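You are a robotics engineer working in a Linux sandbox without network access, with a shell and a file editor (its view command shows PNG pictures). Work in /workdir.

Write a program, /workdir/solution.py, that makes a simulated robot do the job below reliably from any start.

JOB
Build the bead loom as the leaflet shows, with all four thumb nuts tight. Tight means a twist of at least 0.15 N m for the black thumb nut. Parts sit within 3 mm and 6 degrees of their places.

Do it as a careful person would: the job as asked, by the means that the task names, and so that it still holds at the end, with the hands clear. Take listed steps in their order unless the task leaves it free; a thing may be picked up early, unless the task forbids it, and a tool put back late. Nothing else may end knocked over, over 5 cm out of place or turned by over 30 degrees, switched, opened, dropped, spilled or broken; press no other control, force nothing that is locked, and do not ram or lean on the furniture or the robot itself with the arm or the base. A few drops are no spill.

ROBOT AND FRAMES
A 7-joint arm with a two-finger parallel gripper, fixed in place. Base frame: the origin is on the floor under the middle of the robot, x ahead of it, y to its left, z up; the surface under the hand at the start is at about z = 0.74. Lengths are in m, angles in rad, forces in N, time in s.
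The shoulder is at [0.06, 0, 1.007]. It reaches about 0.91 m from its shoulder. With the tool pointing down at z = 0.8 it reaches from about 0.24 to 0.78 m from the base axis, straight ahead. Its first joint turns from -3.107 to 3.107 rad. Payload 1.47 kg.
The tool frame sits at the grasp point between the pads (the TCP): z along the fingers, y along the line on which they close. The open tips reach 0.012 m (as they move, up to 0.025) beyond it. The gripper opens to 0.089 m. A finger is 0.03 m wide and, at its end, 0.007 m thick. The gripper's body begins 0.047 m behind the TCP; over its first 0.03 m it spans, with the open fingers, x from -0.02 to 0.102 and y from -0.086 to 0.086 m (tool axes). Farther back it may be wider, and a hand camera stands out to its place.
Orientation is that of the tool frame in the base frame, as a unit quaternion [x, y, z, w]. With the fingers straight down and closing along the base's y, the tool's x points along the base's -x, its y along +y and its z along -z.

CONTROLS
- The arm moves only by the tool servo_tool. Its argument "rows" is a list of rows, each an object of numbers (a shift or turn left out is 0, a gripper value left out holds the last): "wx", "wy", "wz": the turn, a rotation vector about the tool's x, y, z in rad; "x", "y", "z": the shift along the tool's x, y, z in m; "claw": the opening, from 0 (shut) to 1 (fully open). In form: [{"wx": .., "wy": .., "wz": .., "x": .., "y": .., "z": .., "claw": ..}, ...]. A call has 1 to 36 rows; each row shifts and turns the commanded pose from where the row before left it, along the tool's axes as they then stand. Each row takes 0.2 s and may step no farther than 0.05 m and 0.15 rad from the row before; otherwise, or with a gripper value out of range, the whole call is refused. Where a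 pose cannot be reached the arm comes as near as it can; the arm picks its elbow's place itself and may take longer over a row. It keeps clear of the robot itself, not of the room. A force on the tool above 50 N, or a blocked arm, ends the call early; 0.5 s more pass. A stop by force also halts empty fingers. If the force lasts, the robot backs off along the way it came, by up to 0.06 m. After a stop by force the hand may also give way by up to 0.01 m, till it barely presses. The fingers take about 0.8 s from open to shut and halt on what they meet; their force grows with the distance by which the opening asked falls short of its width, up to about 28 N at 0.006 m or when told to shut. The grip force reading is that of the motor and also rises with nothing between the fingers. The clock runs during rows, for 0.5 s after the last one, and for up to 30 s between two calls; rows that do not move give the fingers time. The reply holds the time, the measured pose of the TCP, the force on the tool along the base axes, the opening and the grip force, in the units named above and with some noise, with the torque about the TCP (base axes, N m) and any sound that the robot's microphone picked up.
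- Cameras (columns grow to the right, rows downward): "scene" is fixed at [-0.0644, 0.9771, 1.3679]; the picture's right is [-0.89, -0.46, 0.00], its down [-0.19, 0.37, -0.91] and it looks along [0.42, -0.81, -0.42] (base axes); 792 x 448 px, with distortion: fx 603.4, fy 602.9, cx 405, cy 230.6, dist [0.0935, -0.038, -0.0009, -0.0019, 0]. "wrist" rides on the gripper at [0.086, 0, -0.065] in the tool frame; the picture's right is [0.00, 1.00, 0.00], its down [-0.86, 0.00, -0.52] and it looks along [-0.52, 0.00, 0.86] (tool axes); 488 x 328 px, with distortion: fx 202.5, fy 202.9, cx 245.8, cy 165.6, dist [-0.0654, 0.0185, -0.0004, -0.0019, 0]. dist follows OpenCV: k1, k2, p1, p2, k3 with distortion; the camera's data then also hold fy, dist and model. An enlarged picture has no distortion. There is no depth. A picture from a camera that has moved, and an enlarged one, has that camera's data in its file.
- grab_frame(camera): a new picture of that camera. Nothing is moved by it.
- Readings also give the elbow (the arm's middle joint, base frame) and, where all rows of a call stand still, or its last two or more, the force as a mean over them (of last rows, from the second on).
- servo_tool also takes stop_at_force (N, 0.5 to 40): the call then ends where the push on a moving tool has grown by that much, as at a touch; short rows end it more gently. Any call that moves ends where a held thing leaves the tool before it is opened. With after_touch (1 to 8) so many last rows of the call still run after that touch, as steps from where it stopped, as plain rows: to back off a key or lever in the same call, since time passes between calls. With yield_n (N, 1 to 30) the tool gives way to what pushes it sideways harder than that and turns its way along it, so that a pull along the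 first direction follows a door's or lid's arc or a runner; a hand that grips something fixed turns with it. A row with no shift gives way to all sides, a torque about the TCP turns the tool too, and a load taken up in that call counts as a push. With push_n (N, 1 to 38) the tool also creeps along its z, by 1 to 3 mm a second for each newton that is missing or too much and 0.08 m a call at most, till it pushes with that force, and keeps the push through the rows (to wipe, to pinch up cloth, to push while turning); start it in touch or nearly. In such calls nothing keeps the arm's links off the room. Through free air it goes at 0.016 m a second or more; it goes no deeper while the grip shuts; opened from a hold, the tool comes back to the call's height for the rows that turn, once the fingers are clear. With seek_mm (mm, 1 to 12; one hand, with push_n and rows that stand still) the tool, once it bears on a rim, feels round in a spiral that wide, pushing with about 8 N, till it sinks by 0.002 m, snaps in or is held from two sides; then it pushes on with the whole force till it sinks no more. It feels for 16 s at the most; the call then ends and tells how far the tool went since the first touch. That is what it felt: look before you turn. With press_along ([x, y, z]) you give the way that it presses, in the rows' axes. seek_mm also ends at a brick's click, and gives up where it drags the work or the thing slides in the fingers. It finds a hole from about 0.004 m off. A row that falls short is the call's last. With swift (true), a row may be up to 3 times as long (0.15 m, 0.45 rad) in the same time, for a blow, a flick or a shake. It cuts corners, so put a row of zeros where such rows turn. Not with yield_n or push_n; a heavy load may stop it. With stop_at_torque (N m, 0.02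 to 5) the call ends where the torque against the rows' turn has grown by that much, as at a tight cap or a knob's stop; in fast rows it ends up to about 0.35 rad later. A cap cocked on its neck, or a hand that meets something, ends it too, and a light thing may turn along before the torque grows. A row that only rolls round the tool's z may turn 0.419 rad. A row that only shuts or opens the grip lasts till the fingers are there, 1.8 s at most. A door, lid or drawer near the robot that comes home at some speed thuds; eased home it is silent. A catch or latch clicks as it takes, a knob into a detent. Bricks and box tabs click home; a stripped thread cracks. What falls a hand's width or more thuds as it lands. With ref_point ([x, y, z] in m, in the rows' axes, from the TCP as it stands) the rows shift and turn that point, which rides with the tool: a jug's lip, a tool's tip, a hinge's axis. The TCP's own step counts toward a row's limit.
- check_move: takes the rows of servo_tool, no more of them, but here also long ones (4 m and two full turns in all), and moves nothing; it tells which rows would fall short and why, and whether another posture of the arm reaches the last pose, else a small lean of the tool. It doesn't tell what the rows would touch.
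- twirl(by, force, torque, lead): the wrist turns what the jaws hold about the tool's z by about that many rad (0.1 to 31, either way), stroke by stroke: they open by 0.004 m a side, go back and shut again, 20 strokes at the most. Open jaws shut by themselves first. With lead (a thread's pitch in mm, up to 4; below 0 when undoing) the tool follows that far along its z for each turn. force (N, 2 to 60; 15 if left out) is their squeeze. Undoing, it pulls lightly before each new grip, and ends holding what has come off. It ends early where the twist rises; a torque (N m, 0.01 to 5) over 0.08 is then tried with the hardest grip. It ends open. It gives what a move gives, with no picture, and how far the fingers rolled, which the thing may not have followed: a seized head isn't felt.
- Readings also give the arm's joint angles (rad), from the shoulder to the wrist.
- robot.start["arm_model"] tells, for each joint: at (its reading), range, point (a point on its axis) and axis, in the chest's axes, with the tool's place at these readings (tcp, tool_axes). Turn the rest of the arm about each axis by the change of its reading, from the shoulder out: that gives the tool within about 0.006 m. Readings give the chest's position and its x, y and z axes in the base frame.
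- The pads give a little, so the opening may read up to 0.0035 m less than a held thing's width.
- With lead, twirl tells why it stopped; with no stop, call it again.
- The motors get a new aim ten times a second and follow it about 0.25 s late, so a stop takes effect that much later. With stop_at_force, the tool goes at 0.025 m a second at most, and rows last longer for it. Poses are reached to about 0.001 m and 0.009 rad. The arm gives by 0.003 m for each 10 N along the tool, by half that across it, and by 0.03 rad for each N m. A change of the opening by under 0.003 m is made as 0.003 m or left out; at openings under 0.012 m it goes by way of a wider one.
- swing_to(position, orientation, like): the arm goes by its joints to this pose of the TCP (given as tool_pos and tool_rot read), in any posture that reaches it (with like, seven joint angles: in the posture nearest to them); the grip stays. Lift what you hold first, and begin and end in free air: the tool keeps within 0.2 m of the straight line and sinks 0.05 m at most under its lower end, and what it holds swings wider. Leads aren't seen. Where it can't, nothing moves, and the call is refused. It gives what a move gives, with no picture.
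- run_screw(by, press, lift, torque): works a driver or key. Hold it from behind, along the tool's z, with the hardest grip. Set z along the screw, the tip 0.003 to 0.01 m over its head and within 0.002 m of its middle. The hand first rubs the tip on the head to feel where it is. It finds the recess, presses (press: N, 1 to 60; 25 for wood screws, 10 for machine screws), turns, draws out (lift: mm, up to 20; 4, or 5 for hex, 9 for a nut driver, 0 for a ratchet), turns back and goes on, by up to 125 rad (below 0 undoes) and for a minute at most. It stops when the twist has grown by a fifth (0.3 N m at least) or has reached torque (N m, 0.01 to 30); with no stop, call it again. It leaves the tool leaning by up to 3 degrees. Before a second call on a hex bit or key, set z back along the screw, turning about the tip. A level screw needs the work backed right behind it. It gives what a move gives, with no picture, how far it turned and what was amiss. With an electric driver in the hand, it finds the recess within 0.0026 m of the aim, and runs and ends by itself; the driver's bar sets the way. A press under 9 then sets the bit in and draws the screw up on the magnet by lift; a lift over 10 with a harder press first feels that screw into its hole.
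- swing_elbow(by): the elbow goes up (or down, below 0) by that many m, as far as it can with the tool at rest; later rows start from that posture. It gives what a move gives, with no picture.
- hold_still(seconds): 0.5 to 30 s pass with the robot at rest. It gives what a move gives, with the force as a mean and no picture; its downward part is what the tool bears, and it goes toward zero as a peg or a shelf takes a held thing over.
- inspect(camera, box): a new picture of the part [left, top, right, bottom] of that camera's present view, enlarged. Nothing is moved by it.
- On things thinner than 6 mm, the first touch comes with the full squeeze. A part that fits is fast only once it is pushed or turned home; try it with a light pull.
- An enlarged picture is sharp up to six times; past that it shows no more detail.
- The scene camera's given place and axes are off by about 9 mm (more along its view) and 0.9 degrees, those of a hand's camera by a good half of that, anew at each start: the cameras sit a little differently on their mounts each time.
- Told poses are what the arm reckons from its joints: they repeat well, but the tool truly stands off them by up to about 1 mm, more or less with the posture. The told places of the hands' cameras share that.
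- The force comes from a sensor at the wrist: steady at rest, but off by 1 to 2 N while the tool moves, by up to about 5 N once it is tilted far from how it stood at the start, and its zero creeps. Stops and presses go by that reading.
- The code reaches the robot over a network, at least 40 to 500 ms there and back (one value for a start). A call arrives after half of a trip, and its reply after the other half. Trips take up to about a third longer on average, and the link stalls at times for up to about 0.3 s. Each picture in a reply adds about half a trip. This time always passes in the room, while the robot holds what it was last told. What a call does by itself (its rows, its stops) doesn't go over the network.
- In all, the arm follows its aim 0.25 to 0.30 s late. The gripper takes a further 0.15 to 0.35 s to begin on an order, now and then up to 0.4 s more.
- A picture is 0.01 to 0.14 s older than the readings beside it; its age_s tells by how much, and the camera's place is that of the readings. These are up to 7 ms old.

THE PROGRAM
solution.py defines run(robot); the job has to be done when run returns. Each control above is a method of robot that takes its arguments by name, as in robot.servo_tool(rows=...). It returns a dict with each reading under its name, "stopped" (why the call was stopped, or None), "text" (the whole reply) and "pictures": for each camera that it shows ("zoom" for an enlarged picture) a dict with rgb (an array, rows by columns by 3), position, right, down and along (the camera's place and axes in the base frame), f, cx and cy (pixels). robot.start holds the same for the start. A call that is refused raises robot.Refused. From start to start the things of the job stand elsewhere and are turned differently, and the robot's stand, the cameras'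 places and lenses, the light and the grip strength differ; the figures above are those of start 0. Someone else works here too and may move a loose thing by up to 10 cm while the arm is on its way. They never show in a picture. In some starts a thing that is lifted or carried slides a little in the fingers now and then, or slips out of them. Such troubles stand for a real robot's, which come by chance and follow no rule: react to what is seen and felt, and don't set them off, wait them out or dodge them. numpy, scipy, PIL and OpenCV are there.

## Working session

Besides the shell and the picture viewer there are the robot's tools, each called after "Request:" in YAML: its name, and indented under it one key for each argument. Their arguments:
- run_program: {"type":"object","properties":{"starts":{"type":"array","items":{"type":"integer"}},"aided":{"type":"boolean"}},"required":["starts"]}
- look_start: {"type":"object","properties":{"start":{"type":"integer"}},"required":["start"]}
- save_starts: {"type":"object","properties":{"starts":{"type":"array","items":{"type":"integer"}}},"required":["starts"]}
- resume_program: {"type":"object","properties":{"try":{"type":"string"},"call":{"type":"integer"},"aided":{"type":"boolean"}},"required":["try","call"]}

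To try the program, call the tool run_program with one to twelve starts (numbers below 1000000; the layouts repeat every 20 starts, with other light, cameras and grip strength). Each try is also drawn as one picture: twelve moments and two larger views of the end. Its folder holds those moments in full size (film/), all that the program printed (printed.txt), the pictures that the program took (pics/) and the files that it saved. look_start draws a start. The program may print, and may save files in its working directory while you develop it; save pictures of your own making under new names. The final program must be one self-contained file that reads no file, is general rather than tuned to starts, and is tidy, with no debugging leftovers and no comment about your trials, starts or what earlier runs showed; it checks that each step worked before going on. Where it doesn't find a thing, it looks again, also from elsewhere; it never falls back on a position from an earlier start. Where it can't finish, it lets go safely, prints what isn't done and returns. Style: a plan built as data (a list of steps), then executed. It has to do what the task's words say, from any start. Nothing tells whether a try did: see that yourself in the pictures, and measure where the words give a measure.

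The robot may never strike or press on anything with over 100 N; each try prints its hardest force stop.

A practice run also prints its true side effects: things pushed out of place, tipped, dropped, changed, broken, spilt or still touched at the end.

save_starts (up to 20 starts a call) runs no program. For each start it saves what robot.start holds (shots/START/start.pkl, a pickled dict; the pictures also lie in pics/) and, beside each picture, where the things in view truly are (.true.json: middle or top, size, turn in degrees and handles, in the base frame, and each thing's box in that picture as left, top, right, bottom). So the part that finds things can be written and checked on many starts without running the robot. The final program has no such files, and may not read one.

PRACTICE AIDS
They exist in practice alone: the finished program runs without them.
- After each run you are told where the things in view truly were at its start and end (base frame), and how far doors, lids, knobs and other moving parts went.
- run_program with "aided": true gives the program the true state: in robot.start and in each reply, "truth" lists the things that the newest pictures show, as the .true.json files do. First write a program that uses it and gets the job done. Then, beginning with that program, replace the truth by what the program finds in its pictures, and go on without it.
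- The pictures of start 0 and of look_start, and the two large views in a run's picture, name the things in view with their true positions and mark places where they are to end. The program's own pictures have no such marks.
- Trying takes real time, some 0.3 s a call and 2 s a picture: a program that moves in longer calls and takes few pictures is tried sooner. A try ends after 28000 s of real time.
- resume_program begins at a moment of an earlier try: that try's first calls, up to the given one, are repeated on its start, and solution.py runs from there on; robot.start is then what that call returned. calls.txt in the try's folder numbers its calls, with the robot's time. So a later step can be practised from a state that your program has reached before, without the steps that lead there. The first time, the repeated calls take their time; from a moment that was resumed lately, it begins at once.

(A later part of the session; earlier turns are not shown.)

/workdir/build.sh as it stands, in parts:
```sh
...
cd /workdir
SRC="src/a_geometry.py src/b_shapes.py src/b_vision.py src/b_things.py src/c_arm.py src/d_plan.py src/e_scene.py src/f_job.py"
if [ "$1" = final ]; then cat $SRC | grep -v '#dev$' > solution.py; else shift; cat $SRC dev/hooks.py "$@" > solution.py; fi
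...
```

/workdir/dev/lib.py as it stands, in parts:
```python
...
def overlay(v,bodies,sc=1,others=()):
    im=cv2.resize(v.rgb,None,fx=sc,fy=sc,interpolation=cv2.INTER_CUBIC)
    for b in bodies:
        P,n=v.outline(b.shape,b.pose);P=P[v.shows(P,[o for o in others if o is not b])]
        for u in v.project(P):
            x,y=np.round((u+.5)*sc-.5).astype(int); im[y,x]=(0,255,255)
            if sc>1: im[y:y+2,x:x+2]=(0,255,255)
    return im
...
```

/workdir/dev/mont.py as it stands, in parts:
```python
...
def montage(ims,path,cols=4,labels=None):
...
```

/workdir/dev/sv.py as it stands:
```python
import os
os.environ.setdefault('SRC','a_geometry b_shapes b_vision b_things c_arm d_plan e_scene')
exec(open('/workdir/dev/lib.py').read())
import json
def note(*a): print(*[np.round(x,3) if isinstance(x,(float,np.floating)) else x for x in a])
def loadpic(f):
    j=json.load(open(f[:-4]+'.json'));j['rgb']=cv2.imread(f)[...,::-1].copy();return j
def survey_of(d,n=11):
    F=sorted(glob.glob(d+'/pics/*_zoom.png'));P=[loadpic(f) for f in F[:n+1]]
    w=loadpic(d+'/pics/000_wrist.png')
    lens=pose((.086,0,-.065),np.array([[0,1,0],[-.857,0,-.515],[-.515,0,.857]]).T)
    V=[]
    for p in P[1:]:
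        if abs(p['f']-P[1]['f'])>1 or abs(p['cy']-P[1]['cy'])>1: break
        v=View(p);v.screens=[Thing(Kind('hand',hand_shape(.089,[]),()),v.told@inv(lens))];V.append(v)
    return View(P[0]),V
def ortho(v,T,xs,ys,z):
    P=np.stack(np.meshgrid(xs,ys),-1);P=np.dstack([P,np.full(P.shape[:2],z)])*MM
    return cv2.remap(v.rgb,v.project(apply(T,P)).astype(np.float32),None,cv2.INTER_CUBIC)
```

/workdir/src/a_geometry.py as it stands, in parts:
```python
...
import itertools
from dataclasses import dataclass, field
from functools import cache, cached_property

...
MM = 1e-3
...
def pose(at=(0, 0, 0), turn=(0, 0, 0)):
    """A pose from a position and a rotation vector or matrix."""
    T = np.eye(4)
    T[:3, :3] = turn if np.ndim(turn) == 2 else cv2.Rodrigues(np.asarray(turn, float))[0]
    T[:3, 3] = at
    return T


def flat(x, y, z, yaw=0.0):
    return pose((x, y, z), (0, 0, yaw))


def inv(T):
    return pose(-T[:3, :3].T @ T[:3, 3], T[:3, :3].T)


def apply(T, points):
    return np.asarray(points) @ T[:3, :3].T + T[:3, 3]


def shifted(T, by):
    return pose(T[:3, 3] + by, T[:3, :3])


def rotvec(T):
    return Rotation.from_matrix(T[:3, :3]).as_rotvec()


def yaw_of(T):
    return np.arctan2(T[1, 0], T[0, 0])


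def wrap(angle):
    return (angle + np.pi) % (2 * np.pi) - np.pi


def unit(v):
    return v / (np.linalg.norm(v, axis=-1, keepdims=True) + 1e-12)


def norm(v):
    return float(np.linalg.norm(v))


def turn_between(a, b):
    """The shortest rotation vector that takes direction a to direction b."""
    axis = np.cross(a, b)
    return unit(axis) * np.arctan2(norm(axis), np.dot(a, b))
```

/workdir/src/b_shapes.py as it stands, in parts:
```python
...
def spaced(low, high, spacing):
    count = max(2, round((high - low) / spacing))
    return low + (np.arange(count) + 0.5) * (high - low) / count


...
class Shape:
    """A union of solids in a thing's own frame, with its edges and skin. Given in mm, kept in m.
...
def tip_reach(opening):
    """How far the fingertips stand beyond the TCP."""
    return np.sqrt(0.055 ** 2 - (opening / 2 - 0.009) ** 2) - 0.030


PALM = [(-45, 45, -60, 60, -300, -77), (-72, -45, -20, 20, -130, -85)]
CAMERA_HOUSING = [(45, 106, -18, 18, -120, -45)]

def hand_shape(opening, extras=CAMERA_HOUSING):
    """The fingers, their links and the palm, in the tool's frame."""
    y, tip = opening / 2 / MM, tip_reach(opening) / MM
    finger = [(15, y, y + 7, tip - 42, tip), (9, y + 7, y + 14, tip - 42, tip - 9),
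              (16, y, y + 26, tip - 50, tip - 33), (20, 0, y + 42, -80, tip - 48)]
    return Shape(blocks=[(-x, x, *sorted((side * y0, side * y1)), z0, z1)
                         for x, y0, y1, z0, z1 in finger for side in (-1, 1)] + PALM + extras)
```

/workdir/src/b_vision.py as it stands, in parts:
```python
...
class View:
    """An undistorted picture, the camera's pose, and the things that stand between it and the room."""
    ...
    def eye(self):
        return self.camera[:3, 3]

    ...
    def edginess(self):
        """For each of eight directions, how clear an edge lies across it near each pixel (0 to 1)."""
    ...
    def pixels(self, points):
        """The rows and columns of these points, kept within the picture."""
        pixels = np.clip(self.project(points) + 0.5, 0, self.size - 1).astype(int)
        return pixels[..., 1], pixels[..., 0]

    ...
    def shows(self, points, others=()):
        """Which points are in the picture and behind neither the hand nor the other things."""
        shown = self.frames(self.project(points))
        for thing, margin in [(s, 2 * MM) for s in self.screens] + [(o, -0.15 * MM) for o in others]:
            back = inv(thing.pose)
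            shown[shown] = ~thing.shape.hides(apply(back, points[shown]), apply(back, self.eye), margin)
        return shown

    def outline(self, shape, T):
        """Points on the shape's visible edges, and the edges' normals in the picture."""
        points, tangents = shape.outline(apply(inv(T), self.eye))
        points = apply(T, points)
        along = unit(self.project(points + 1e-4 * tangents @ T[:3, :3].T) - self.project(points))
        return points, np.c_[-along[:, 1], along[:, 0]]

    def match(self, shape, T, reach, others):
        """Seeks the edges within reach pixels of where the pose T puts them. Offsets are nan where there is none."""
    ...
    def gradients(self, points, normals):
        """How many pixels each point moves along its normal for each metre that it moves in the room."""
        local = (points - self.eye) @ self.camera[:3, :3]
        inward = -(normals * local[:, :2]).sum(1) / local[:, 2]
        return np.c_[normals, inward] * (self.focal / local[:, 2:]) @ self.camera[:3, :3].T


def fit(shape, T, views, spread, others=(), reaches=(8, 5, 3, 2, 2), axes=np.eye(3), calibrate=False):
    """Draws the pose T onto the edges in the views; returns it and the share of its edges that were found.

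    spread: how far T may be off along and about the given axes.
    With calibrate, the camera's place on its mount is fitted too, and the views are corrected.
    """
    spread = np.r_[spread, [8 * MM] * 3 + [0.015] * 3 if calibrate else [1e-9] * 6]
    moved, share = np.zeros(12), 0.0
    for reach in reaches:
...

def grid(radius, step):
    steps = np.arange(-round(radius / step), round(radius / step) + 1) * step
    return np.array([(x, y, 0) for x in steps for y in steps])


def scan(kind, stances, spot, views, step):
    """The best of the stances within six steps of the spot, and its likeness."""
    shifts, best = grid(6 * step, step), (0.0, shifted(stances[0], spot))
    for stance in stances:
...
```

```bash
cd /workdir; cp -r src dev/src_v1; python - <<'EOF'
import re
p='src/a_geometry.py';s=open(p).read()
s=s.replace("from dataclasses import dataclass, field\n","from dataclasses import dataclass, field\n")
s=s.rstrip('\n')+'''


def grid(radius, step):
    """Level offsets on a square grid, the nearest first."""
    steps = np.arange(-round(radius / step), round(radius / step) + 1) * step
    return np.array(sorted(((x, y, 0) for x in steps for y in steps), key=lambda offset: np.hypot(*offset[:2])))
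'''
open(p,'w').write(s)

p='src/b_shapes.py';s=open(p).read()
s=s.replace('''def hand_shape(opening, extras=CAMERA_HOUSING):
    """The fingers, their links and the palm, in the tool's frame."""''','''@cache
def hand_shape(opening, camera=True):
    """The fingers, their links, the palm and the camera's housing, in the tool's frame."""''')
s=s.replace("+ PALM + extras)","+ PALM + CAMERA_HOUSING * camera)")
s=s.lstrip('\n')
open(p,'w').write('\n\n'+s.rstrip('\n')+'\n')

p='src/b_vision.py';s=open(p).read()
s=s.replace("[(o, -0.15 * MM) for o in others]","[(o, -MM) for o in others]")
s=s[:s.index('def fit(shape')]+'''def fit(shape, T, views, spread, others=(), reaches=(10, 6, 4, 3, 2), pivot=None, calibrate=False):
    """Draws the pose T onto the edges in the views; returns it and the share of its edges that were found.

    spread: how far T may be off along and about the axes of the pivot (by default upright, at the shape's middle).
    With calibrate, the camera's place on its mount is fitted too, and the views are corrected.
    """
    spread = np.r_[spread, [8 * MM] * 3 + [0.015] * 3 if calibrate else [1e-9] * 6]
    pivot = pose(apply(T, shape.middle)) if pivot is None else pivot
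    axes, moved, share = pivot[:3, :3], np.zeros(12), 0.0
    for reach in reaches:
        rows, offsets = [np.zeros((0, 12))], [np.zeros(0)]
        for view in views:
            points, normals, found = view.match(shape, T, reach, others)
            pull, camera = view.gradients(points, normals), view.camera[:3, :3]
            rows.append(np.hstack([pull @ axes, np.cross(points - pivot[:3, 3], pull) @ axes,
                                   -pull @ camera, -np.cross(points - view.eye, pull) @ camera]))
            offsets.append(found)
        rows, offsets = np.vstack(rows), np.concatenate(offsets)
        found = ~np.isnan(offsets)
        if found.sum() < 12:
            return T, 0.0
        leeway = np.maximum(1.0, 0.4 * MM * np.linalg.norm(rows[found, :3], axis=1))
        rows, offsets, step = rows[found] * spread, offsets[found], np.zeros(12)
        for scale in np.array([4, 2, 1.4, 1, 1]) * max(0.6, reach / 4):
            weighted = rows.T * min(1, 40 / len(rows)) ** 0.5 / (1 + ((offsets - rows @ step) / scale) ** 2)
            step = np.linalg.solve(weighted @ rows + np.eye(12), weighted @ offsets - moved)
        share = np.sum(abs(offsets - rows @ step) < leeway) / len(found)
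        moved += step
        step *= spread
        T = pivot @ pose(step[:3], step[3:6]) @ inv(pivot) @ T
        if calibrate:
            for view in views:
                view.camera = view.camera @ pose(step[6:9], step[9:])
    return T, share


def best_fit(shape, guesses, views, spread, others=(), pivot=None, enough=0.8):
    """The best of the fits from these guesses; the search ends at one that is good enough."""
    best = guesses[0], 0.0
    for guess in guesses:
        best = max(best, fit(shape, guess, views, spread, others, pivot=pivot), key=lambda found: found[1])
        if best[1] > enough:
            break
    return best


def likeness(kind, T, views, shifts=np.zeros((1, 3)), others=()):
    """How well the views show this kind of thing at T, moved by each of the shifts (0 to 1)."""
    edges, hues = [], []
    for view in views:
        points, normals = view.outline(kind.shape, T)
        shown = np.flatnonzero(view.shows(points, others))
        if len(shown) < min(0.4 * len(points), 12 / kind.shape.spacing * 0.02):
            continue
        shown = shown[::len(shown) // 70 + 1]
        direction = np.round(np.arctan2(normals[shown, 1], normals[shown, 0]) * 8 / np.pi).astype(int) % 8
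        edges.append(view.edginess[direction[:, None], *view.pixels(points[shown, None] + shifts)])
        hue = view.hue[view.pixels(apply(T, kind.shape.core)[:, None] + shifts)]
        hues.append(np.exp(-0.5 * ((hue[:, :, None] - kind.hues) ** 2).sum(-1).min(-1) / 0.25 ** 2))
    if not edges:
        return np.zeros(len(shifts))
    return np.vstack(edges).mean(0) * (0.2 + 0.8 * np.vstack(hues).mean(0))


def scan(kind, stances, spot, views, step):
    """The likeness and the pose of the best of the stances within six steps of the spot."""
    shifts, best = grid(6 * step, step), (0.0, shifted(stances[0], spot))
    for stance in stances:
        scores = likeness(kind, shifted(stance, spot), views, shifts)
        if scores.max() > best[0]:
            best = scores.max(), shifted(stance, spot + shifts[scores.argmax()])
    return best
'''
s=s.replace("min(0.4 * len(points), 12 / kind.shape.spacing * 0.02)","min(0.4 * len(points), 0.25 / kind.shape.spacing)")
open(p,'w').write('\n\n'+s.lstrip('\n'))
EOF
cat > src/b_things.py <<'EOF'


# ---------------------------------------------------------------- the things and the plan

TABLE = 0.74
FELT = 5 * MM
BED_TOP = 18 * MM
QUARTER = np.pi / 2
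ENDS = (-1, 1)
CORNERS = [(end, side) for end in ENDS for side in ENDS]
SPINS = [flat(0, 0, 0, angle) for angle in np.arange(24) * np.pi / 12]


@dataclass(eq=False)
class Kind:
    """A sort of thing.

    hues: see View.hue. rests: how it can rest, from the handiest way to the worst, each as a turn and the yaw after
    which it looks the same. turns: the poses in which it is the same thing. pinches: frames (y along the jaws'
    travel) with the width there, in mm. bites: how far the fingertips may go past such a frame, in mm.
    berth: its place in a tray, if it has one.
    """
    name: str
    shape: Shape
    hues: list = ()
    rests: list = field(default_factory=lambda: [(0 * X, np.pi)])
    turns: list = field(default_factory=lambda: [np.eye(4)])
    pinches: list = ()
    bites: tuple = ()
    berth: np.ndarray = None

    def resting(self, turn):
        """Its pose when it rests on the origin, turned like this."""
        T = pose(turn=turn) @ pose(-self.shape.middle)
        return shifted(T, -apply(T, self.shape.skin)[:, 2].min() * Z)

    def stances(self, step, any_rest=False):
        """Its poses at rest on the origin, turned in steps that move its ends by about one and a half steps."""
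        return [flat(0, 0, 0, yaw) @ self.resting(turn) for turn, period in self.rests[:None if any_rest else 1]
                for yaw in np.linspace(0, period, int(period * self.shape.radius / (1.7 * step)) + 1, endpoint=False)]


def at_mm(x, y, z, yaw=0.0):
    return flat(x * MM, y * MM, z * MM, yaw)


def from_above(height, yaw=0.0, y=0):
    return at_mm(0, y, height, yaw) @ pose(turn=np.pi * X)


def with_flip(turns, height):
    return turns + [from_above(height) @ T for T in turns]


BED = Kind("bed", Shape(
    blocks=[(-170, 170, -70, 70, 0, 18)], rods=[(148 * end, 40 * side, 10, 66.5, 3) for end, side in CORNERS],
    holes=[(35 * end, 50, 18, 4.1) for end in ENDS],
    slots=[(95 * end - 4.25, 95 * end + 4.25, -45.25, 45.25, 18) for end in ENDS]
    + [(141 * end - 17.4, 141 * end + 17.4, 40 * side - 9.4, 40 * side + 9.4, 18) for end, side in CORNERS],
    spacing=4), [(0.42, -0.46)])
TRAY = Shape(blocks=[(-132.5, 132.5, -97.5, 97.5, 0, 5), (75, 105, -85, 85, 0, 17)]
             + [(135 * end - 2.5, 135 * end + 2.5, -102.5, 102.5, 0, 19) for end in ENDS]
             + [(-137.5, 137.5, 100 * side - 2.5, 100 * side + 2.5, 0, 19) for side in ENDS],
             fuzz=[(7, 33, 20, 60, 0, 9)], slots=[(-132.4, 132.4, -97.4, 97.4, 5)], spacing=6)
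TRAYS = [Kind("green tray", TRAY, [(-0.45, -0.45)]), Kind("blue tray", TRAY, [(-0.15, 0.32)])]
LEAFLET = Kind("leaflet", Shape(blocks=[(0, 1, -210, 210, 0, 297)], spacing=10), [(0.08, -0.1)])

POST = Kind("post", Shape(blocks=[(-2.4, 17, -9, 9, 0, 45), (-17, -11.6, -9, 9, 0, 45), (-17, 17, -9, 9, 0, 28.6)],
                          holes=[(7, 0, z, 3.75) for z in (0, 45)], spacing=2), [(0.27, -0.28)],
            rests=[(QUARTER * turn, 2 * np.pi) for turn in (0 * X, Y, -Y, X, -X, 2 * X)],
            pinches=[(from_above(z, yaw), width) for z in (33, 12) for yaw, width in ((0, 18), (QUARTER, 34))],
            bites=(12, 6, 0, -5))
ROLLER = Kind("roller", Shape(rods=[(0, 0, -29.4, 29.4, 10.45), (0, 0, -51.5, 51.5, 3.95)], spacing=2), [(0.2, -0.35)],
              rests=[(QUARTER * Y, np.pi)], turns=with_flip(SPINS[:1], 0),
              pinches=[(pose(turn=QUARTER * Y), 20.9)], bites=(5, 2, 0))
NUT = Kind("thumb nut", Shape(rods=[(0, 0, 0, 15, 12), (0, 0, 0, 3, 16), (0, 0, 0, 16, 11)],
                              holes=[(0, 0, z, 3.7) for z in (0, 16)], spacing=2), [(0.02, -0.08)],
           rests=[(0 * X, 0), (1.89 * Y, 2 * np.pi), (np.pi * X, 0)], turns=SPINS,
           pinches=[(from_above(10), 24), (from_above(2), 32)], bites=(5, 2, -1))
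COMB = Kind("comb", Shape(blocks=[(-3.9, 3.9, -44.9, 44.9, 0, 52.3)], fuzz=[(-3, 3, -43, 43, 52, 58)]),
            [(0.64, -0.15), (0.42, -0.1)], turns=SPINS[::12],
            rests=[(0 * X, np.pi), (QUARTER * X, 2 * np.pi), (QUARTER * Y, 2 * np.pi)],
            pinches=[(from_above(46, QUARTER, y), 7.8) for y in (0, -20, 20, -35, 35)]
            + [(at_mm(0, y, 29) @ pose(turn=QUARTER * X), 58) for y in (0, -30, 30)],
            bites=(12, 8, 5, 2), berth=at_mm(90, 25, 7))
PIN = Kind("pin", Shape(rods=[(0, 0, 1, 54, 4), (0, 0, 0, 55, 3)], spacing=2), [(0.3, -0.35), (0.33, -0.7)],
           rests=[(0 * X, 0), (QUARTER * Y, np.pi)], turns=with_flip(SPINS, 55),
           pinches=[(from_above(44), 8)], bites=(14, 8, 2.5, 0, -3), berth=at_mm(90, -60, 7))
REEL = Kind("reel", Shape(rods=[(0, 0, 0, 30, 13), (0, 0, 0, 3, 15), (0, 0, 27, 30, 15)],
                          holes=[(0, 0, z, 4.65) for z in (0, 30)], spacing=2), [(0.17, -0.25), (0.5, -0.25)],
            rests=[(0 * X, 0), (QUARTER * Y, np.pi)], turns=with_flip(SPINS, 30),
            pinches=[(from_above(z), 30) for z in (15, 26)], bites=(10, 5, 0))


@dataclass(eq=False)
class Step:
    """One part to fit.

    seat: its pose on the bed. rims: the heights above the seat at which it meets a guide, and thread: the height
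    from which it is screwed down, in mm. push: in N. red: a reel's colour.
    """
    name: str
    kind: Kind
    seat: np.ndarray
    rims: tuple
    push: float = 8.0
    thread: float = 0.0
    red: bool = False


@dataclass(eq=False)
class Thing:
    """Something in the room; a part that has been fitted knows its step."""
    kind: Kind
    pose: np.ndarray
    step: Step = None
    red: bool = False

    @property
    def shape(self):
        return self.kind.shape

    @property
    def middle(self):
        return apply(self.pose, self.shape.middle)

    @property
    def skin(self):
        return apply(self.pose, self.shape.skin)


NUT_TORQUE = 0.25
PLAN = [
    *(Step(f"post {i}", POST, at_mm(141 * end, 40 * side, 12, np.pi * (end < 0)), (55, 6))
      for i, (end, side) in enumerate(CORNERS, 1)),
    *(Step(f"roller {i}", ROLLER, at_mm(134 * end, 0, 44.6, QUARTER) @ pose(turn=QUARTER * Y), (23, 16), push=5)
      for i, end in enumerate(ENDS, 1)),
    *(Step(f"thumb nut {i}", NUT, at_mm(148 * end, 40 * side, 57), (10,), push=6, thread=5.5)
      for i, (end, side) in enumerate(CORNERS, 1)),
    *(Step(f"comb {i}", COMB, at_mm(95 * end, 0, 8), (10,), push=15) for i, end in enumerate(ENDS, 1)),
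    *(Step(f"pin {i}", PIN, at_mm(35 * end, 50, 8), (10,), push=15) for i, end in enumerate(ENDS, 1)),
    Step("red reel", REEL, at_mm(-35, 50, 18), (45,), push=5, red=True),
    Step("white reel", REEL, at_mm(35, 50, 18), (45,), push=5),
]
EOF
cat > src/c_arm.py <<'EOF'


# ---------------------------------------------------------------- the arm

FULL_OPENING = 0.089
CAMERA_OUTWARD = np.diag([1.0, -1.0, -1.0])


class Arm:
    """Moves the tool to poses in the base frame and keeps the latest readings."""

    def __init__(self, robot):
        self.robot = robot
        self.model = {key: np.array(value) for key, value in robot.start["arm_model"].items()}
        self.chest = pose(robot.start["chest position"], np.array(robot.start["chest axes"]).T)
        self.shoulder = apply(self.chest, self.model["point"][0])
        self.read(robot.start)
        self.aim = self.pose

    def read(self, reply):
        self.reply = reply  #dev
        self.pose = pose(reply["tool_pos"], Rotation.from_quat(reply["tool_rot"]).as_matrix())
        self.opening = reply["opening"]
        self.joints = np.array(reply["joint angles"])
        return reply["stopped"]

    def forward(self, joints):
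        """The tool's pose at these joint angles, and its Jacobian."""
        T, points, axes = self.chest, [], []
        for point, axis, angle in zip(self.model["point"], self.model["axis"], joints - self.model["at"]):
            points.append(apply(T, point))
            axes.append(T[:3, :3] @ axis)
            step = pose(turn=axis * angle)
            T = T @ shifted(step, point - step[:3, :3] @ point)
        T = T @ pose(self.model["tcp"], self.model["tool_axes"].T)
        return T, np.hstack([np.cross(axes, T[:3, 3] - points), axes]).T

    def posture(self, T, twist=0.0):
        """Joint angles that reach T with the elbow up and the upper arm twisted like this, or None."""
        bearing, _, _, _, _, roll = self.polar(T)
        joints = np.array([bearing, 0.3, twist, 1.7, 0.0, 1.1, roll])
        free = [0, 1, 3, 4, 5, 6]
        for _ in range(14):
            now, jacobian = self.forward(joints)
            error = np.r_[T[:3, 3] - now[:3, 3], rotvec(T @ inv(now))]
            if norm(error) < 1e-3:
                low, high = self.model["range"].T
                return joints if np.all((joints > low + 0.05) & (joints < high - 0.05)) else None
            J = jacobian[:, free]
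            step = np.linalg.solve(J.T @ J + 1e-5 * np.eye(6), J.T @ error)
            joints[free] += step * min(1, 0.6 / norm(step))
        return None

    def bearing(self, points):
        return np.arctan2(points[..., 1] - self.shoulder[1], points[..., 0] - self.shoulder[0])

    def roll(self, T):
        """How far the camera is turned from pointing away from the robot, for one pose or many."""
        return wrap(self.bearing(T[..., :3, 3]) - np.arctan2(T[..., 1, 0] + T[..., 0, 1], T[..., 0, 0] - T[..., 1, 1]))

    def polar(self, T, roll_near=0.0):
        """T as bearing, reach and height about the shoulder, lean of the tool (two numbers) and roll."""
        bearing = self.bearing(T[:3, 3])
        lean = turn_between(-Z, (flat(0, 0, 0, -bearing) @ T)[:3, 2])
        return np.array([bearing, norm((T[:3, 3] - self.shoulder)[:2]), T[2, 3], *lean[:2],
                         roll_near + wrap(self.roll(T) - roll_near)])

    def from_polar(self, values):
        bearing, reach, height, lean_x, lean_y, roll = values
        return (flat(*self.shoulder[:2], 0, bearing) @ pose((reach, 0, height), (lean_x, lean_y, 0))
                @ flat(0, 0, 0, -roll) @ pose(turn=CAMERA_OUTWARD))

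    def arc(self, a, b):
        """Poses between two polar ones, round the shoulder, which never wind up the wrist."""
        length = np.hypot(norm((b - a)[1:3]), abs(b[0] - a[0]) * max(a[1], b[1]))
        count = int(max(length / 0.045, norm(b[3:5] - a[3:5]) / 0.13, abs(b[5] - a[5]) / 0.13)) + 1
        return [self.from_polar(a + (b - a) * (i + 1) / count) for i in range(count)]

    def follow(self, path, step=0.048, opening=None, trust=0.25, **options):
        """Goes through the poses of path in straight rows; returns why it stopped early, or None.

        trust: how much of the error that is left at the end the next move makes up for.
        """
        poses = [self.aim]
        for T in path:
            start = poses[-1]
            shift, turn = T[:3, 3] - start[:3, 3], rotvec(inv(start) @ T)
            count = int(max(norm(shift) / step, norm(turn) / 0.148)) + 1
            poses += [shifted(start @ pose(turn=turn * i / count), shift * i / count) for i in range(1, count + 1)]
        poses.append(poses[-1])
        for first in range(0, len(poses) - 1, 36):
            part = poses[first:first + 37]
            rows = [self.row(inv(a) @ b, opening) for a, b in zip(part, part[1:])]
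            stopped = self.read(self.robot.servo_tool(rows=rows, **options))
            error = inv(part[-1]) @ self.pose
            if stopped or norm(error[:3, 3]) > 6 * MM:
                self.aim = self.pose
                return stopped or "the arm fell short"
        self.aim = poses[-1] @ pose(trust * error[:3, 3], trust * rotvec(error))
        return None

    @staticmethod
    def row(step, opening):
        row = dict(zip(("x", "y", "z", "wx", "wy", "wz"), map(float, (*step[:3, 3], *rotvec(step)))))
        if opening is not None:
            row["claw"] = float(np.clip(opening / FULL_OPENING, 0, 1))
        return row

    def grip(self, opening):
        self.read(self.robot.servo_tool(rows=[{"claw": float(np.clip(opening / FULL_OPENING, 0, 1))}]))

    def press(self, force, **options):
        """Pushes straight down."""
        down = (-self.pose[2, :3]).tolist()
        self.read(self.robot.servo_tool(rows=[{"z": 0.0}] * 4, push_n=force, press_along=down, **options))
        self.aim = self.pose

    def screw(self, torque):
        """Turns the held nut down its thread; returns why that ended, or None."""
        stopped = self.read(self.robot.twirl(by=31, force=15, torque=torque, lead=1.0))
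        self.aim = self.pose
        return stopped

    def swing(self, T, joints):
        self.read(self.robot.swing_to(position=T[:3, 3].tolist(), like=joints.tolist(),
                                      orientation=Rotation.from_matrix(T[:3, :3]).as_quat().tolist()))
        self.aim = T if norm(self.pose[:3, 3] - T[:3, 3]) < 2 * MM else self.pose

    def square_up(self):
        """Brings the elbow, which drifts aside in long moves, back over the arm in small steps."""
        twist = self.joints[2]
        for rest in np.linspace(twist, 0, int(abs(twist) / 0.45 + 0.4) + 1)[1:]:
            joints = self.posture(self.aim, rest)
            if joints is not None and abs(joints - self.joints).max() < 1.0:
                self.swing(self.aim, joints)
EOF
cat > src/d_plan.py <<'EOF'


# ---------------------------------------------------------------- choosing grips and viewpoints

CAMERA = np.array([0.086, 0, -0.065])
HEADROOM = 16 * MM


def clearance(hand, T, things, most=8 * MM):
    """The least distance from the hand at T to the things and to the table, up to most."""
    corners = apply(T, hand.corners)
    low, high = hand.corners.min(0) - most, hand.corners.max(0) + most
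    gap = min(most, corners[:, 2].min() - TABLE)
    for thing in things:
        if norm((thing.middle - T[:3, 3])[:2]) < thing.shape.radius + 0.3:
            skin = apply(inv(T) @ thing.pose, thing.shape.skin)
            skin = skin[np.all((skin > low) & (skin < high), axis=1)]
            if len(skin):
                gap = min(gap, hand.gap(skin).min(), thing.shape.gap(apply(inv(thing.pose), corners)).min())
    return gap


def safe_height(things):
    """A height that clears everything but the leaflet."""
    return max(thing.skin[:, 2].max() for thing in things if thing.kind is not LEAFLET) + HEADROOM


def lifted(T, points, height):
    """The tool's pose T, raised if need be until these points of its frame are at that height."""
    return shifted(T, max(0.0, height - apply(T, points)[:, 2].min()) * Z)


@dataclass(eq=False)
class Grip:
    """The tool's pose in a part's frame, the part's width there, and a cost that grows as the hold gets poorer."""
    kind: Kind
    pose: np.ndarray
    width: float
    cost: float

    @cached_property
    def skin(self):
        return apply(inv(self.pose), self.kind.shape.skin)

    @cached_property
    def fits(self):
        return hand_shape(self.width).gap(self.skin).min() > -0.3 * MM


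@cache
def grips(kind):
    found = []
    for (frame, width), tilt, aside, bite in itertools.product(kind.pinches, range(-180, 180, 10), (0, -10, 10), kind.bites):
        width, tip = width * MM, tip_reach(width * MM)
        G = frame @ pose(turn=np.radians(tilt) * Y) @ pose((aside * MM, 0, bite * MM - tip))
        skin = apply(inv(G), kind.shape.skin)
        touched = skin[(abs(skin[:, 1]) > width / 2 - 0.3 * MM) & (abs(skin[:, 0]) < 0.015) & (skin[:, 2] < tip)]
        if len(touched) > 3:
            depth, extent = tip - touched[:, 2].min(), norm(np.ptp(touched[:, ::2], axis=0))
            off_centre = abs(apply(inv(G), kind.shape.middle)[0] - touched[:, 0].mean())
            cost = 0.006 / (depth + MM) + 0.004 / (extent + MM) + 8 * width + 15 * off_centre + abs(aside) / 20
            found += [Grip(kind, G @ flat(0, 0, 0, flip), width, cost) for flip in (0, np.pi)]
    return found


@dataclass(eq=False)
class Stand:
    """One end of a move: the part's pose, the hand's opening round it, and the cost of being there."""
    pose: np.ndarray
    opening: float
    cost: float


@dataclass(eq=False)
class Move:
    grip: Grip
    pick: Stand
    place: Stand

    @property
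    def cost(self):
        return self.grip.cost + self.pick.cost + self.place.cost


class Planner:
    """Finds grips and viewpoints that the arm can reach without touching anything."""

    def __init__(self, arm):
        self.arm = arm

    def reachable(self, T, spare=6 * MM):
        return self.arm.posture(shifted(T, spare * unit((T[:3, 3] - self.arm.shoulder) * (1, 1, 0)))) is not None

    def strains(self, kind, poses, level=False):
        """How awkward each grip (rows) is with the part at each of the poses (columns)."""
        tools = np.array(poses) @ np.array([grip.pose for grip in grips(kind)])[:, None]
        widths = np.array([[grip.width] for grip in grips(kind)])
        lean, roll = np.arccos(np.clip(-tools[..., 2, 2], -1, 1)), abs(self.arm.roll(tools))
        up = tools[..., 2, :]
        tips = up[..., 3] + tip_reach(widths) * up[..., 2] - 0.015 * abs(up[..., 0]) - (widths / 2 + 0.009) * abs(up[..., 1])
        floor = apply(poses[0], kind.shape.skin)[:, 2].min()
        possible = (lean < (0.04 if level else 1.45)) & (roll < 2.6) & (tips > floor + MM)
        return np.where(possible, (lean / 0.4) ** 2 + lean + (roll / 2) ** 4 + roll / 20, np.inf)

    def stand(self, grip, poses, strains, things, margins, bound):
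        """The cheapest way to have the hand round a part at one of the poses, if there is one under the bound."""
        best, height = None, safe_height(things)
        for index in np.argsort(strains)[:16]:
            if strains[index] >= bound:
                break
            tool, found = poses[index] @ grip.pose, None
            shut = clearance(hand_shape(grip.width), tool, things)
            for margin in margins if shut > 1.2 * MM else ():
                opening = grip.width + 2 * margin * MM
                gap = min(shut, clearance(hand_shape(opening), tool, things))
                cost = strains[index] + (margins[0] - margin) / 6 + (max(0.0, 6 * MM - gap) / (3.5 * MM)) ** 2
                if gap > 1.2 * MM and cost < (found.cost if found else bound):
                    found = Stand(poses[index], opening, cost)
            above = lifted(tool, np.vstack([hand_shape(grip.width).corners, grip.skin]), height)
            if found and self.reachable(above, 2 * MM) and self.reachable(tool):
                best, bound = found, found.cost
        return best

    def transfer(self, part, ends, things, level=False):
        """The cheapest move that takes the part to one of the ends, or None."""
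        kind, best = part.kind, None
        starts = [part.pose @ turn for turn in kind.turns]
        picks, places = self.strains(kind, starts), self.strains(kind, ends, level)
        least = np.array([grip.cost for grip in grips(kind)]) + picks.min(1) + places.min(1)
        for index in np.argsort(least)[:400]:
            grip, bound = grips(kind)[index], best.cost - 0.1 if best else 40.0
            if least[index] >= bound:
                break
            if grip.fits:
                pick = self.stand(grip, starts, picks[index], things, (7, 4, 2.5), bound - grip.cost - places[index].min())
                place = pick and self.stand(grip, ends, places[index], things, (4, 2), bound - grip.cost - pick.cost)
                best = Move(grip, pick, place) if place else best
        return best

    def viewpoint(self, target, things, roll, slant, distance=0.29, load=()):
        """A tool pose from which the camera sees the target, as near as may be to this roll and slant."""
        hand, bearing = hand_shape(FULL_OPENING), self.arm.bearing(target)
        for turn, less in sorted(itertools.product((1, 0.7, 0.4, 0), np.arange(0, 1.2, 0.15)),
                                 key=lambda change: change[1] - change[0]):
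            side = flat(*target, bearing - roll * turn) @ pose(turn=(slant - less) * Y)
            T = side @ pose(distance * Z, -0.33 * Y) @ pose(turn=CAMERA_OUTWARD) @ pose(-CAMERA)
            T = lifted(T, np.vstack([hand.corners, *load]), safe_height(things))
            if self.reachable(T) and clearance(hand, T, things, 0.03) > 0.015:
                return T
        return None

    def route(self, end, hand, points, things):
        """Poses up to end that keep the points of the tool's frame above the things and the hand off the leaflet."""
        start, height = self.arm.polar(self.arm.aim, self.arm.joints[6]), safe_height(things)
        leaflet = [thing for thing in things if thing.kind is LEAFLET]
        enough = min(clearance(hand, T, leaflet, 0.025) for T in (self.arm.aim, end)) - 3 * MM
        best = -np.inf, None
        for inward, upward in ((0, 0), (0.04, 0.02), (0.08, 0.04), (0.14, 0.06)):
            between = (start + self.arm.polar(end)) / 2 + (0, -inward, upward, 0, 0, 0)
            stops = [start, *[between] * (inward > 0), self.arm.polar(end)]
            path = [lifted(T, points, height - 2 * MM) for a, b in zip(stops, stops[1:]) for T in self.arm.arc(a, b)]
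            gap = min(clearance(hand, T, leaflet, 0.025) for T in path)
            if gap > enough and all(self.reachable(T, 0) for T in path[2:-1:3]):
                return path
            best = max(best, (gap, path), key=lambda entry: entry[0])
        return best[1]
EOF
cat > src/e_scene.py <<'EOF'


# ---------------------------------------------------------------- what stands where

ON_TABLE = (0.01, 0.01, 0.8 * MM, 0.003, 0.003, 0.1)
AS_SEEN = (5 * MM, 5 * MM, 0.5 * MM, 0.003, 0.003, 0.2)
LEANING = (5 * MM, 5 * MM, 4 * MM, 0.15, 0.15, 0.2)
CERTAIN = 0.38


def best_scan(kind, stances, spots, views, step):
    return max((scan(kind, stances, spot, views, step) for spot in spots), key=lambda found: found[0])


def turned(T, angles):
    """T moved to the origin and turned about the vertical by each angle."""
    return [flat(0, 0, 0, angle) @ pose(turn=T[:3, :3]) for angle in angles]


def nearest_views(views, point, count):
    seeing = [view for view in views if view.shows(np.array([point, point + 0.015 * Z])).all()]
    return sorted(seeing, key=lambda view: norm(view.eye - point) / view.focal)[:count]


def misfit(part, seat):
    """How far a part is from the nearest of its equal poses at the seat: aside, above and turned."""
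    nearest = min((seat @ turn for turn in part.kind.turns), key=lambda T: norm(part.pose[:3, :3] - T[:3, :3]))
    shift = part.middle - apply(nearest, part.shape.middle)
    spins = len(part.shape.rods) > 0
    angle = norm(turn_between(part.pose[:3, 2], nearest[:3, 2]) if spins else rotvec(inv(nearest) @ part.pose))
    return norm(shift[:2]), shift[2], angle


class Scene:
    """The bed, the fixtures and the parts, as last seen."""

    def __init__(self):
        self.bed = self.leaflet = None
        self.trays, self.parts = [], []
        self.mount = np.eye(4)

    def things(self, *apart_from):
        return [thing for thing in (self.bed, self.leaflet, *self.trays, *self.parts) if thing not in apart_from]

    def around(self, point, *apart_from):
        return [t for t in self.things(*apart_from) if norm((t.middle - point)[:2]) < t.shape.radius + 0.1]

    def loose(self, kind):
        return [part for part in self.parts if part.kind is kind and part.step is None]

    def fitted(self):
        return [part for part in self.parts if part.step]

    def open_steps(self):
        return [step for step in PLAN if all(part.step is not step for part in self.parts)]

    def missing(self, kind):
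        return sum(step.kind is kind for step in self.open_steps()) - len(self.loose(kind))

    def seat(self, step):
        return self.bed.pose @ step.seat

    def set_bed(self, T):
        for part in self.fitted():
            part.pose = T @ inv(self.bed.pose) @ part.pose
        self.bed.pose = T

    def on_floor(self, point):
        """The place under this point on the table, a tray or the bed."""
        for thing, height in [(self.bed, BED_TOP)] + [(tray, FELT) for tray in self.trays]:
            if np.all(abs(apply(inv(thing.pose), point)[:2]) < thing.shape.blocks[0, :2, 1]):
                return np.r_[point[:2], thing.pose[2, 3] + height]
        return np.r_[point[:2], self.bed.pose[2, 3]]

    def frame(self):
        """Midway between the trays, with x away from the robot."""
        a, b = (tray.pose[:3, 3] for tray in self.trays)
        away = np.cross(Z, b - a)
        away *= np.sign(away @ (a + b))
        return flat(*(a + b) / 2, np.arctan2(away[1], away[0]))

    def area(self, spacing, beyond=0.0):
        """Spots all over the trays and the table between them, and so far beyond."""
        depth, width = 0.18 + beyond, norm((self.trays[0].pose - self.trays[1].pose)[:3, 3]) / 2 + 0.11 + beyond
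        return apply(self.frame(), [(x, y, 0) for x in spaced(-0.18, depth, spacing) for y in spaced(-width, width, spacing)])

    def free_spots(self, part):
        """Places to set a part down, on the felt or on the bed, the roomiest first."""
        spots = [spot for spot in map(self.on_floor, self.area(0.02)) if spot[2] > self.bed.pose[2, 3] + MM]
        room = np.full(len(spots), np.inf)
        for thing in self.things(part):
            skin = thing.skin[::3]
            for i, spot in enumerate(spots):
                room[i] = np.linalg.norm(skin[skin[:, 2] > spot[2] + 2 * MM] - spot, axis=1).min(initial=room[i])
        feet = [min(self.on_floor(spot + offset)[2] for offset in grid(0.03, 0.03)) > spot[2] - MM for spot in spots]
        chosen = []
        for i in np.argsort(-room):
            if feet[i] and room[i] > 0.035 and all(norm(spots[i] - spot) > 0.1 for spot in chosen):
                chosen.append(spots[i])
        return chosen

    # ------------------------------------------------------------ the fixtures

    def sketch(self, view):
        """Finds the bed, the trays and the leaflet roughly in one wide view; tells whether all were clear."""
        spots = [spot + TABLE * Z for spot in grid(1.0, 0.12) if 0.25 < norm(spot) < 0.85 and spot[0] > -0.2]
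        score, T = best_scan(BED, BED.stances(0.007), spots, [view], 0.01)
        self.bed, scores = Thing(BED, T), [score - 0.15]
        spots = [spot for spot in spots if 0.15 < norm(spot - T[:3, 3]) < 0.5]
        found = [best_scan(kind, kind.stances(0.014), spots, [view], 0.01) for kind in TRAYS]
        self.trays = [Thing(kind, T) for kind, (_, T) in zip(TRAYS, found)]
        behind = self.frame() @ pose(0.2 * X, np.pi / 6 * Y)
        found.append(best_scan(LEAFLET, turned(behind, np.arange(-7, 8) * 0.04), behind[:3, 3] + grid(0.08, 0.08),
                               [view], 0.007))
        self.leaflet = Thing(LEAFLET, found[-1][1])
        note("sketch", np.array(scores + [score for score, _ in found]))  #dev
        return min(scores + [score for score, _ in found]) > 0.2

    def refine(self, thing, views, steps, flips=(0,)):
        """Homes in on a large thing in finer and finer steps; returns the share of its edges that were found."""
        for step in steps:
            angles = [flip + i * 1.5 * step / thing.shape.radius for flip in flips for i in range(-4, 5)]
            _, thing.pose = scan(thing.kind, turned(thing.pose, angles), thing.pose[:3, 3], views, step)
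        thing.pose, share = fit(thing.shape, thing.pose, views, (0.01, 0.01, 1e-4, 1e-3, 1e-3, 0.03), reaches=(5, 3, 3))
        note("refine", thing.kind.name, _, share)  #dev
        return share

    def calibrate(self, views):
        """Fits the bed and the hand camera's place on its mount to views from many sides; tells whether it could."""
        best = 0.0, None, None
        for guess in grid(0.02, 0.02):
            for view in views:
                view.camera = view.told @ pose(turn=guess)
            bed = Thing(BED, self.bed.pose)
            self.refine(bed, nearest_views(views, bed.middle, 4), (0.012, 0.003))
            T, share = fit(BED.shape, bed.pose, views, ON_TABLE, reaches=(14, 10, 8, 5, 3, 2, 2), calibrate=True)
            best = max(best, (share, T, inv(views[0].told) @ views[0].camera), key=lambda entry: entry[0])
            if share > 0.75:
                break
        share, T, self.mount = best
        note("calibrated", share)  #dev
        if share < 0.55:
            return False
        for view in views:
            view.camera = view.told @ self.mount
        holes = Shape(holes=BED.shape.holes / MM, rods=[(0, 0, 0, 1, 1)])
        T = max((T, T @ flat(0, 0, 0, np.pi)), key=lambda T: fit(holes, T, views, [1e-6] * 6, reaches=(3,))[1])
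        for thing in (self.leaflet, *self.trays):
            thing.pose = shifted(thing.pose, T[:3, 3] - self.bed.pose[:3, 3])
        self.bed.pose = T
        self.refine(self.leaflet, views, (0.008, 0.003))
        for tray in self.trays:
            self.refine(tray, nearest_views(views, tray.middle, 3), (0.012, 0.003), (0, np.pi))
        return True

    def track_bed(self, view, near, others):
        """Follows the bed, which slides easily, in a close view round a point on it; tells whether it could."""
        pivot = pose(near)
        guesses = [pose(near + shift, yaw * Z) @ inv(pivot) @ self.bed.pose
                   for yaw in (0, -0.04, 0.04) for shift in grid(6 * MM, 6 * MM)]
        T, share = best_fit(BED.shape, guesses, [view], (3 * MM, 3 * MM, 0.4 * MM, 0.002, 0.002, 0.02), others, pivot, 0.72)
        note("   bed %.2f" % share, (apply(T @ inv(self.bed.pose), near) - near) / MM, np.degrees(rotvec(T @ inv(self.bed.pose))))  #dev
        if share > 0.55:
            self.set_bed(T)
        return share > 0.55

    def relocate_bed(self, views):
        """Finds the bed anew after it has been moved; tells whether it could."""
        stances = turned(self.bed.pose, np.arange(-12, 13) * 0.05)
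        bed = Thing(BED, best_scan(BED, stances, self.bed.pose[:3, 3] + grid(0.084, 0.084), views, 0.007)[1])
        self.refine(bed, views, (0.002,))
        T, share = fit(BED.shape, bed.pose, views, ON_TABLE, self.fitted())
        if share > 0.5:
            self.set_bed(T)
        return share > 0.5

    # ------------------------------------------------------------ the parts

    def examine(self, kind, T, views, spread=AS_SEEN, *apart_from):
        """Fits a part at rest near T; returns how sure that is, and the part."""
        middle = apply(T, kind.shape.middle)
        close, others = nearest_views(views, middle, 4), self.around(middle, *apart_from)
        T, share = fit(kind.shape, T, close, spread, others, (8, 5, 3, 2))
        part = Thing(kind, T)
        if kind is REEL:
            thread = part.skin[abs(kind.shape.skin[:, 2] - kind.shape.middle[2]) < 9 * MM]
            reds = [view.hue[view.pixels(thread[view.shows(thread, [part, *others])])][:, 0] for view in views]
            part.red = np.percentile(np.concatenate([*reds, [0.0]]), 85) > 0.3
        return share * likeness(kind, T, close, others=others)[0], part

    def detect(self, kind, views, spots, any_rest=False):
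        """Adds the missing parts of this kind that rest near the spots, or in a place that is made for them."""
        stances, guesses = kind.stances(3 * MM, any_rest), []
        for spot in map(self.on_floor, spots if any_rest or kind.berth is None else []):
            close = nearest_views(views, spot, 2)
            if close:
                guesses.append(scan(kind, stances, spot, close, 3 * MM))
        guesses.sort(key=lambda guess: -guess[0])
        examined = [self.examine(kind, T, views) for score, T in guesses[:20] if score > 0.3]
        if kind.berth is not None:
            berths = [self.examine(kind, tray.pose @ kind.berth, views) for tray in self.trays]
            examined += [(1.3 * score, part) for score, part in berths]
        if any_rest:
            places = [T for _, T in guesses[:20]] + [shifted(self.seat(step), height * MM * Z) for step in self.open_steps()
                                                     if step.kind is kind for height in (0, step.thread, *step.rims)]
            examined += [(0.9 * score, part) for score, part in (self.examine(kind, T, views, LEANING) for T in places)]
        note("detect", kind.name, np.round(sorted([s for s, _ in examined])[::-1][:14], 2))  #dev
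        for score, part in sorted(examined, key=lambda entry: -entry[0]):
            inside = apply(part.pose, kind.shape.core)
            taken = any(other.shape.gap(apply(inv(other.pose), inside)).min() < 0 for other in self.parts)
            if score > CERTAIN and not taken and self.missing(kind):
                self.parts.append(part)
EOF
cat > dev/s1.py <<'EOF'
exec(open('/workdir/dev/sv.py').read())
def truth_of(d):
    k=int(d.split('start')[1].split('/')[0])%20
    return json.load(open(glob.glob(f'/workdir/shots/{k}/pics/*scene*.true.json')[0]))['things']
ims=[]
for d in sys.argv[1:]:
    t0=time.time();o,V=survey_of(d);s=Scene();s.sketch(o);t1=time.time();s.calibrate(V);t2=time.time()
    for k in (NUT,REEL,POST,ROLLER,COMB,PIN): s.detect(k,V,s.area(.036))
    print(d,{k.name:s.missing(k) for k in (NUT,REEL,POST,ROLLER,COMB,PIN)},[p.red for p in s.loose(REEL)],np.array([t1-t0,t2-t1,time.time()-t2]))
    print([round(min(norm((t.middle-x['centre'])[:2]) for t in s.things())/MM,1) for x in truth_of(d)])
    print('leaflet',apply(inv(s.frame()),s.leaflet.pose[:3,3]),yaw_of(inv(s.frame())@s.leaflet.pose))
    ims+=[overlay(v,s.things(),1,s.things()) for v in (V[0],V[4],V[5],V[-1])]
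montage(ims,'pics/c.png',4)
EOF
python dev/s1.py runs/010_start{0,1,10,15}
```

```text
Traceback (most recent call last):
  File "/workdir/dev/s1.py", line 7, in <module>
    t0=time.time();o,V=survey_of(d);s=Scene();s.sketch(o);t1=time.time();s.calibrate(V);t2=time.time()
                       ~~~~~~~~~^^^
  File "<string>", line 15, in survey_of
TypeError: unhashable type: 'list'
```

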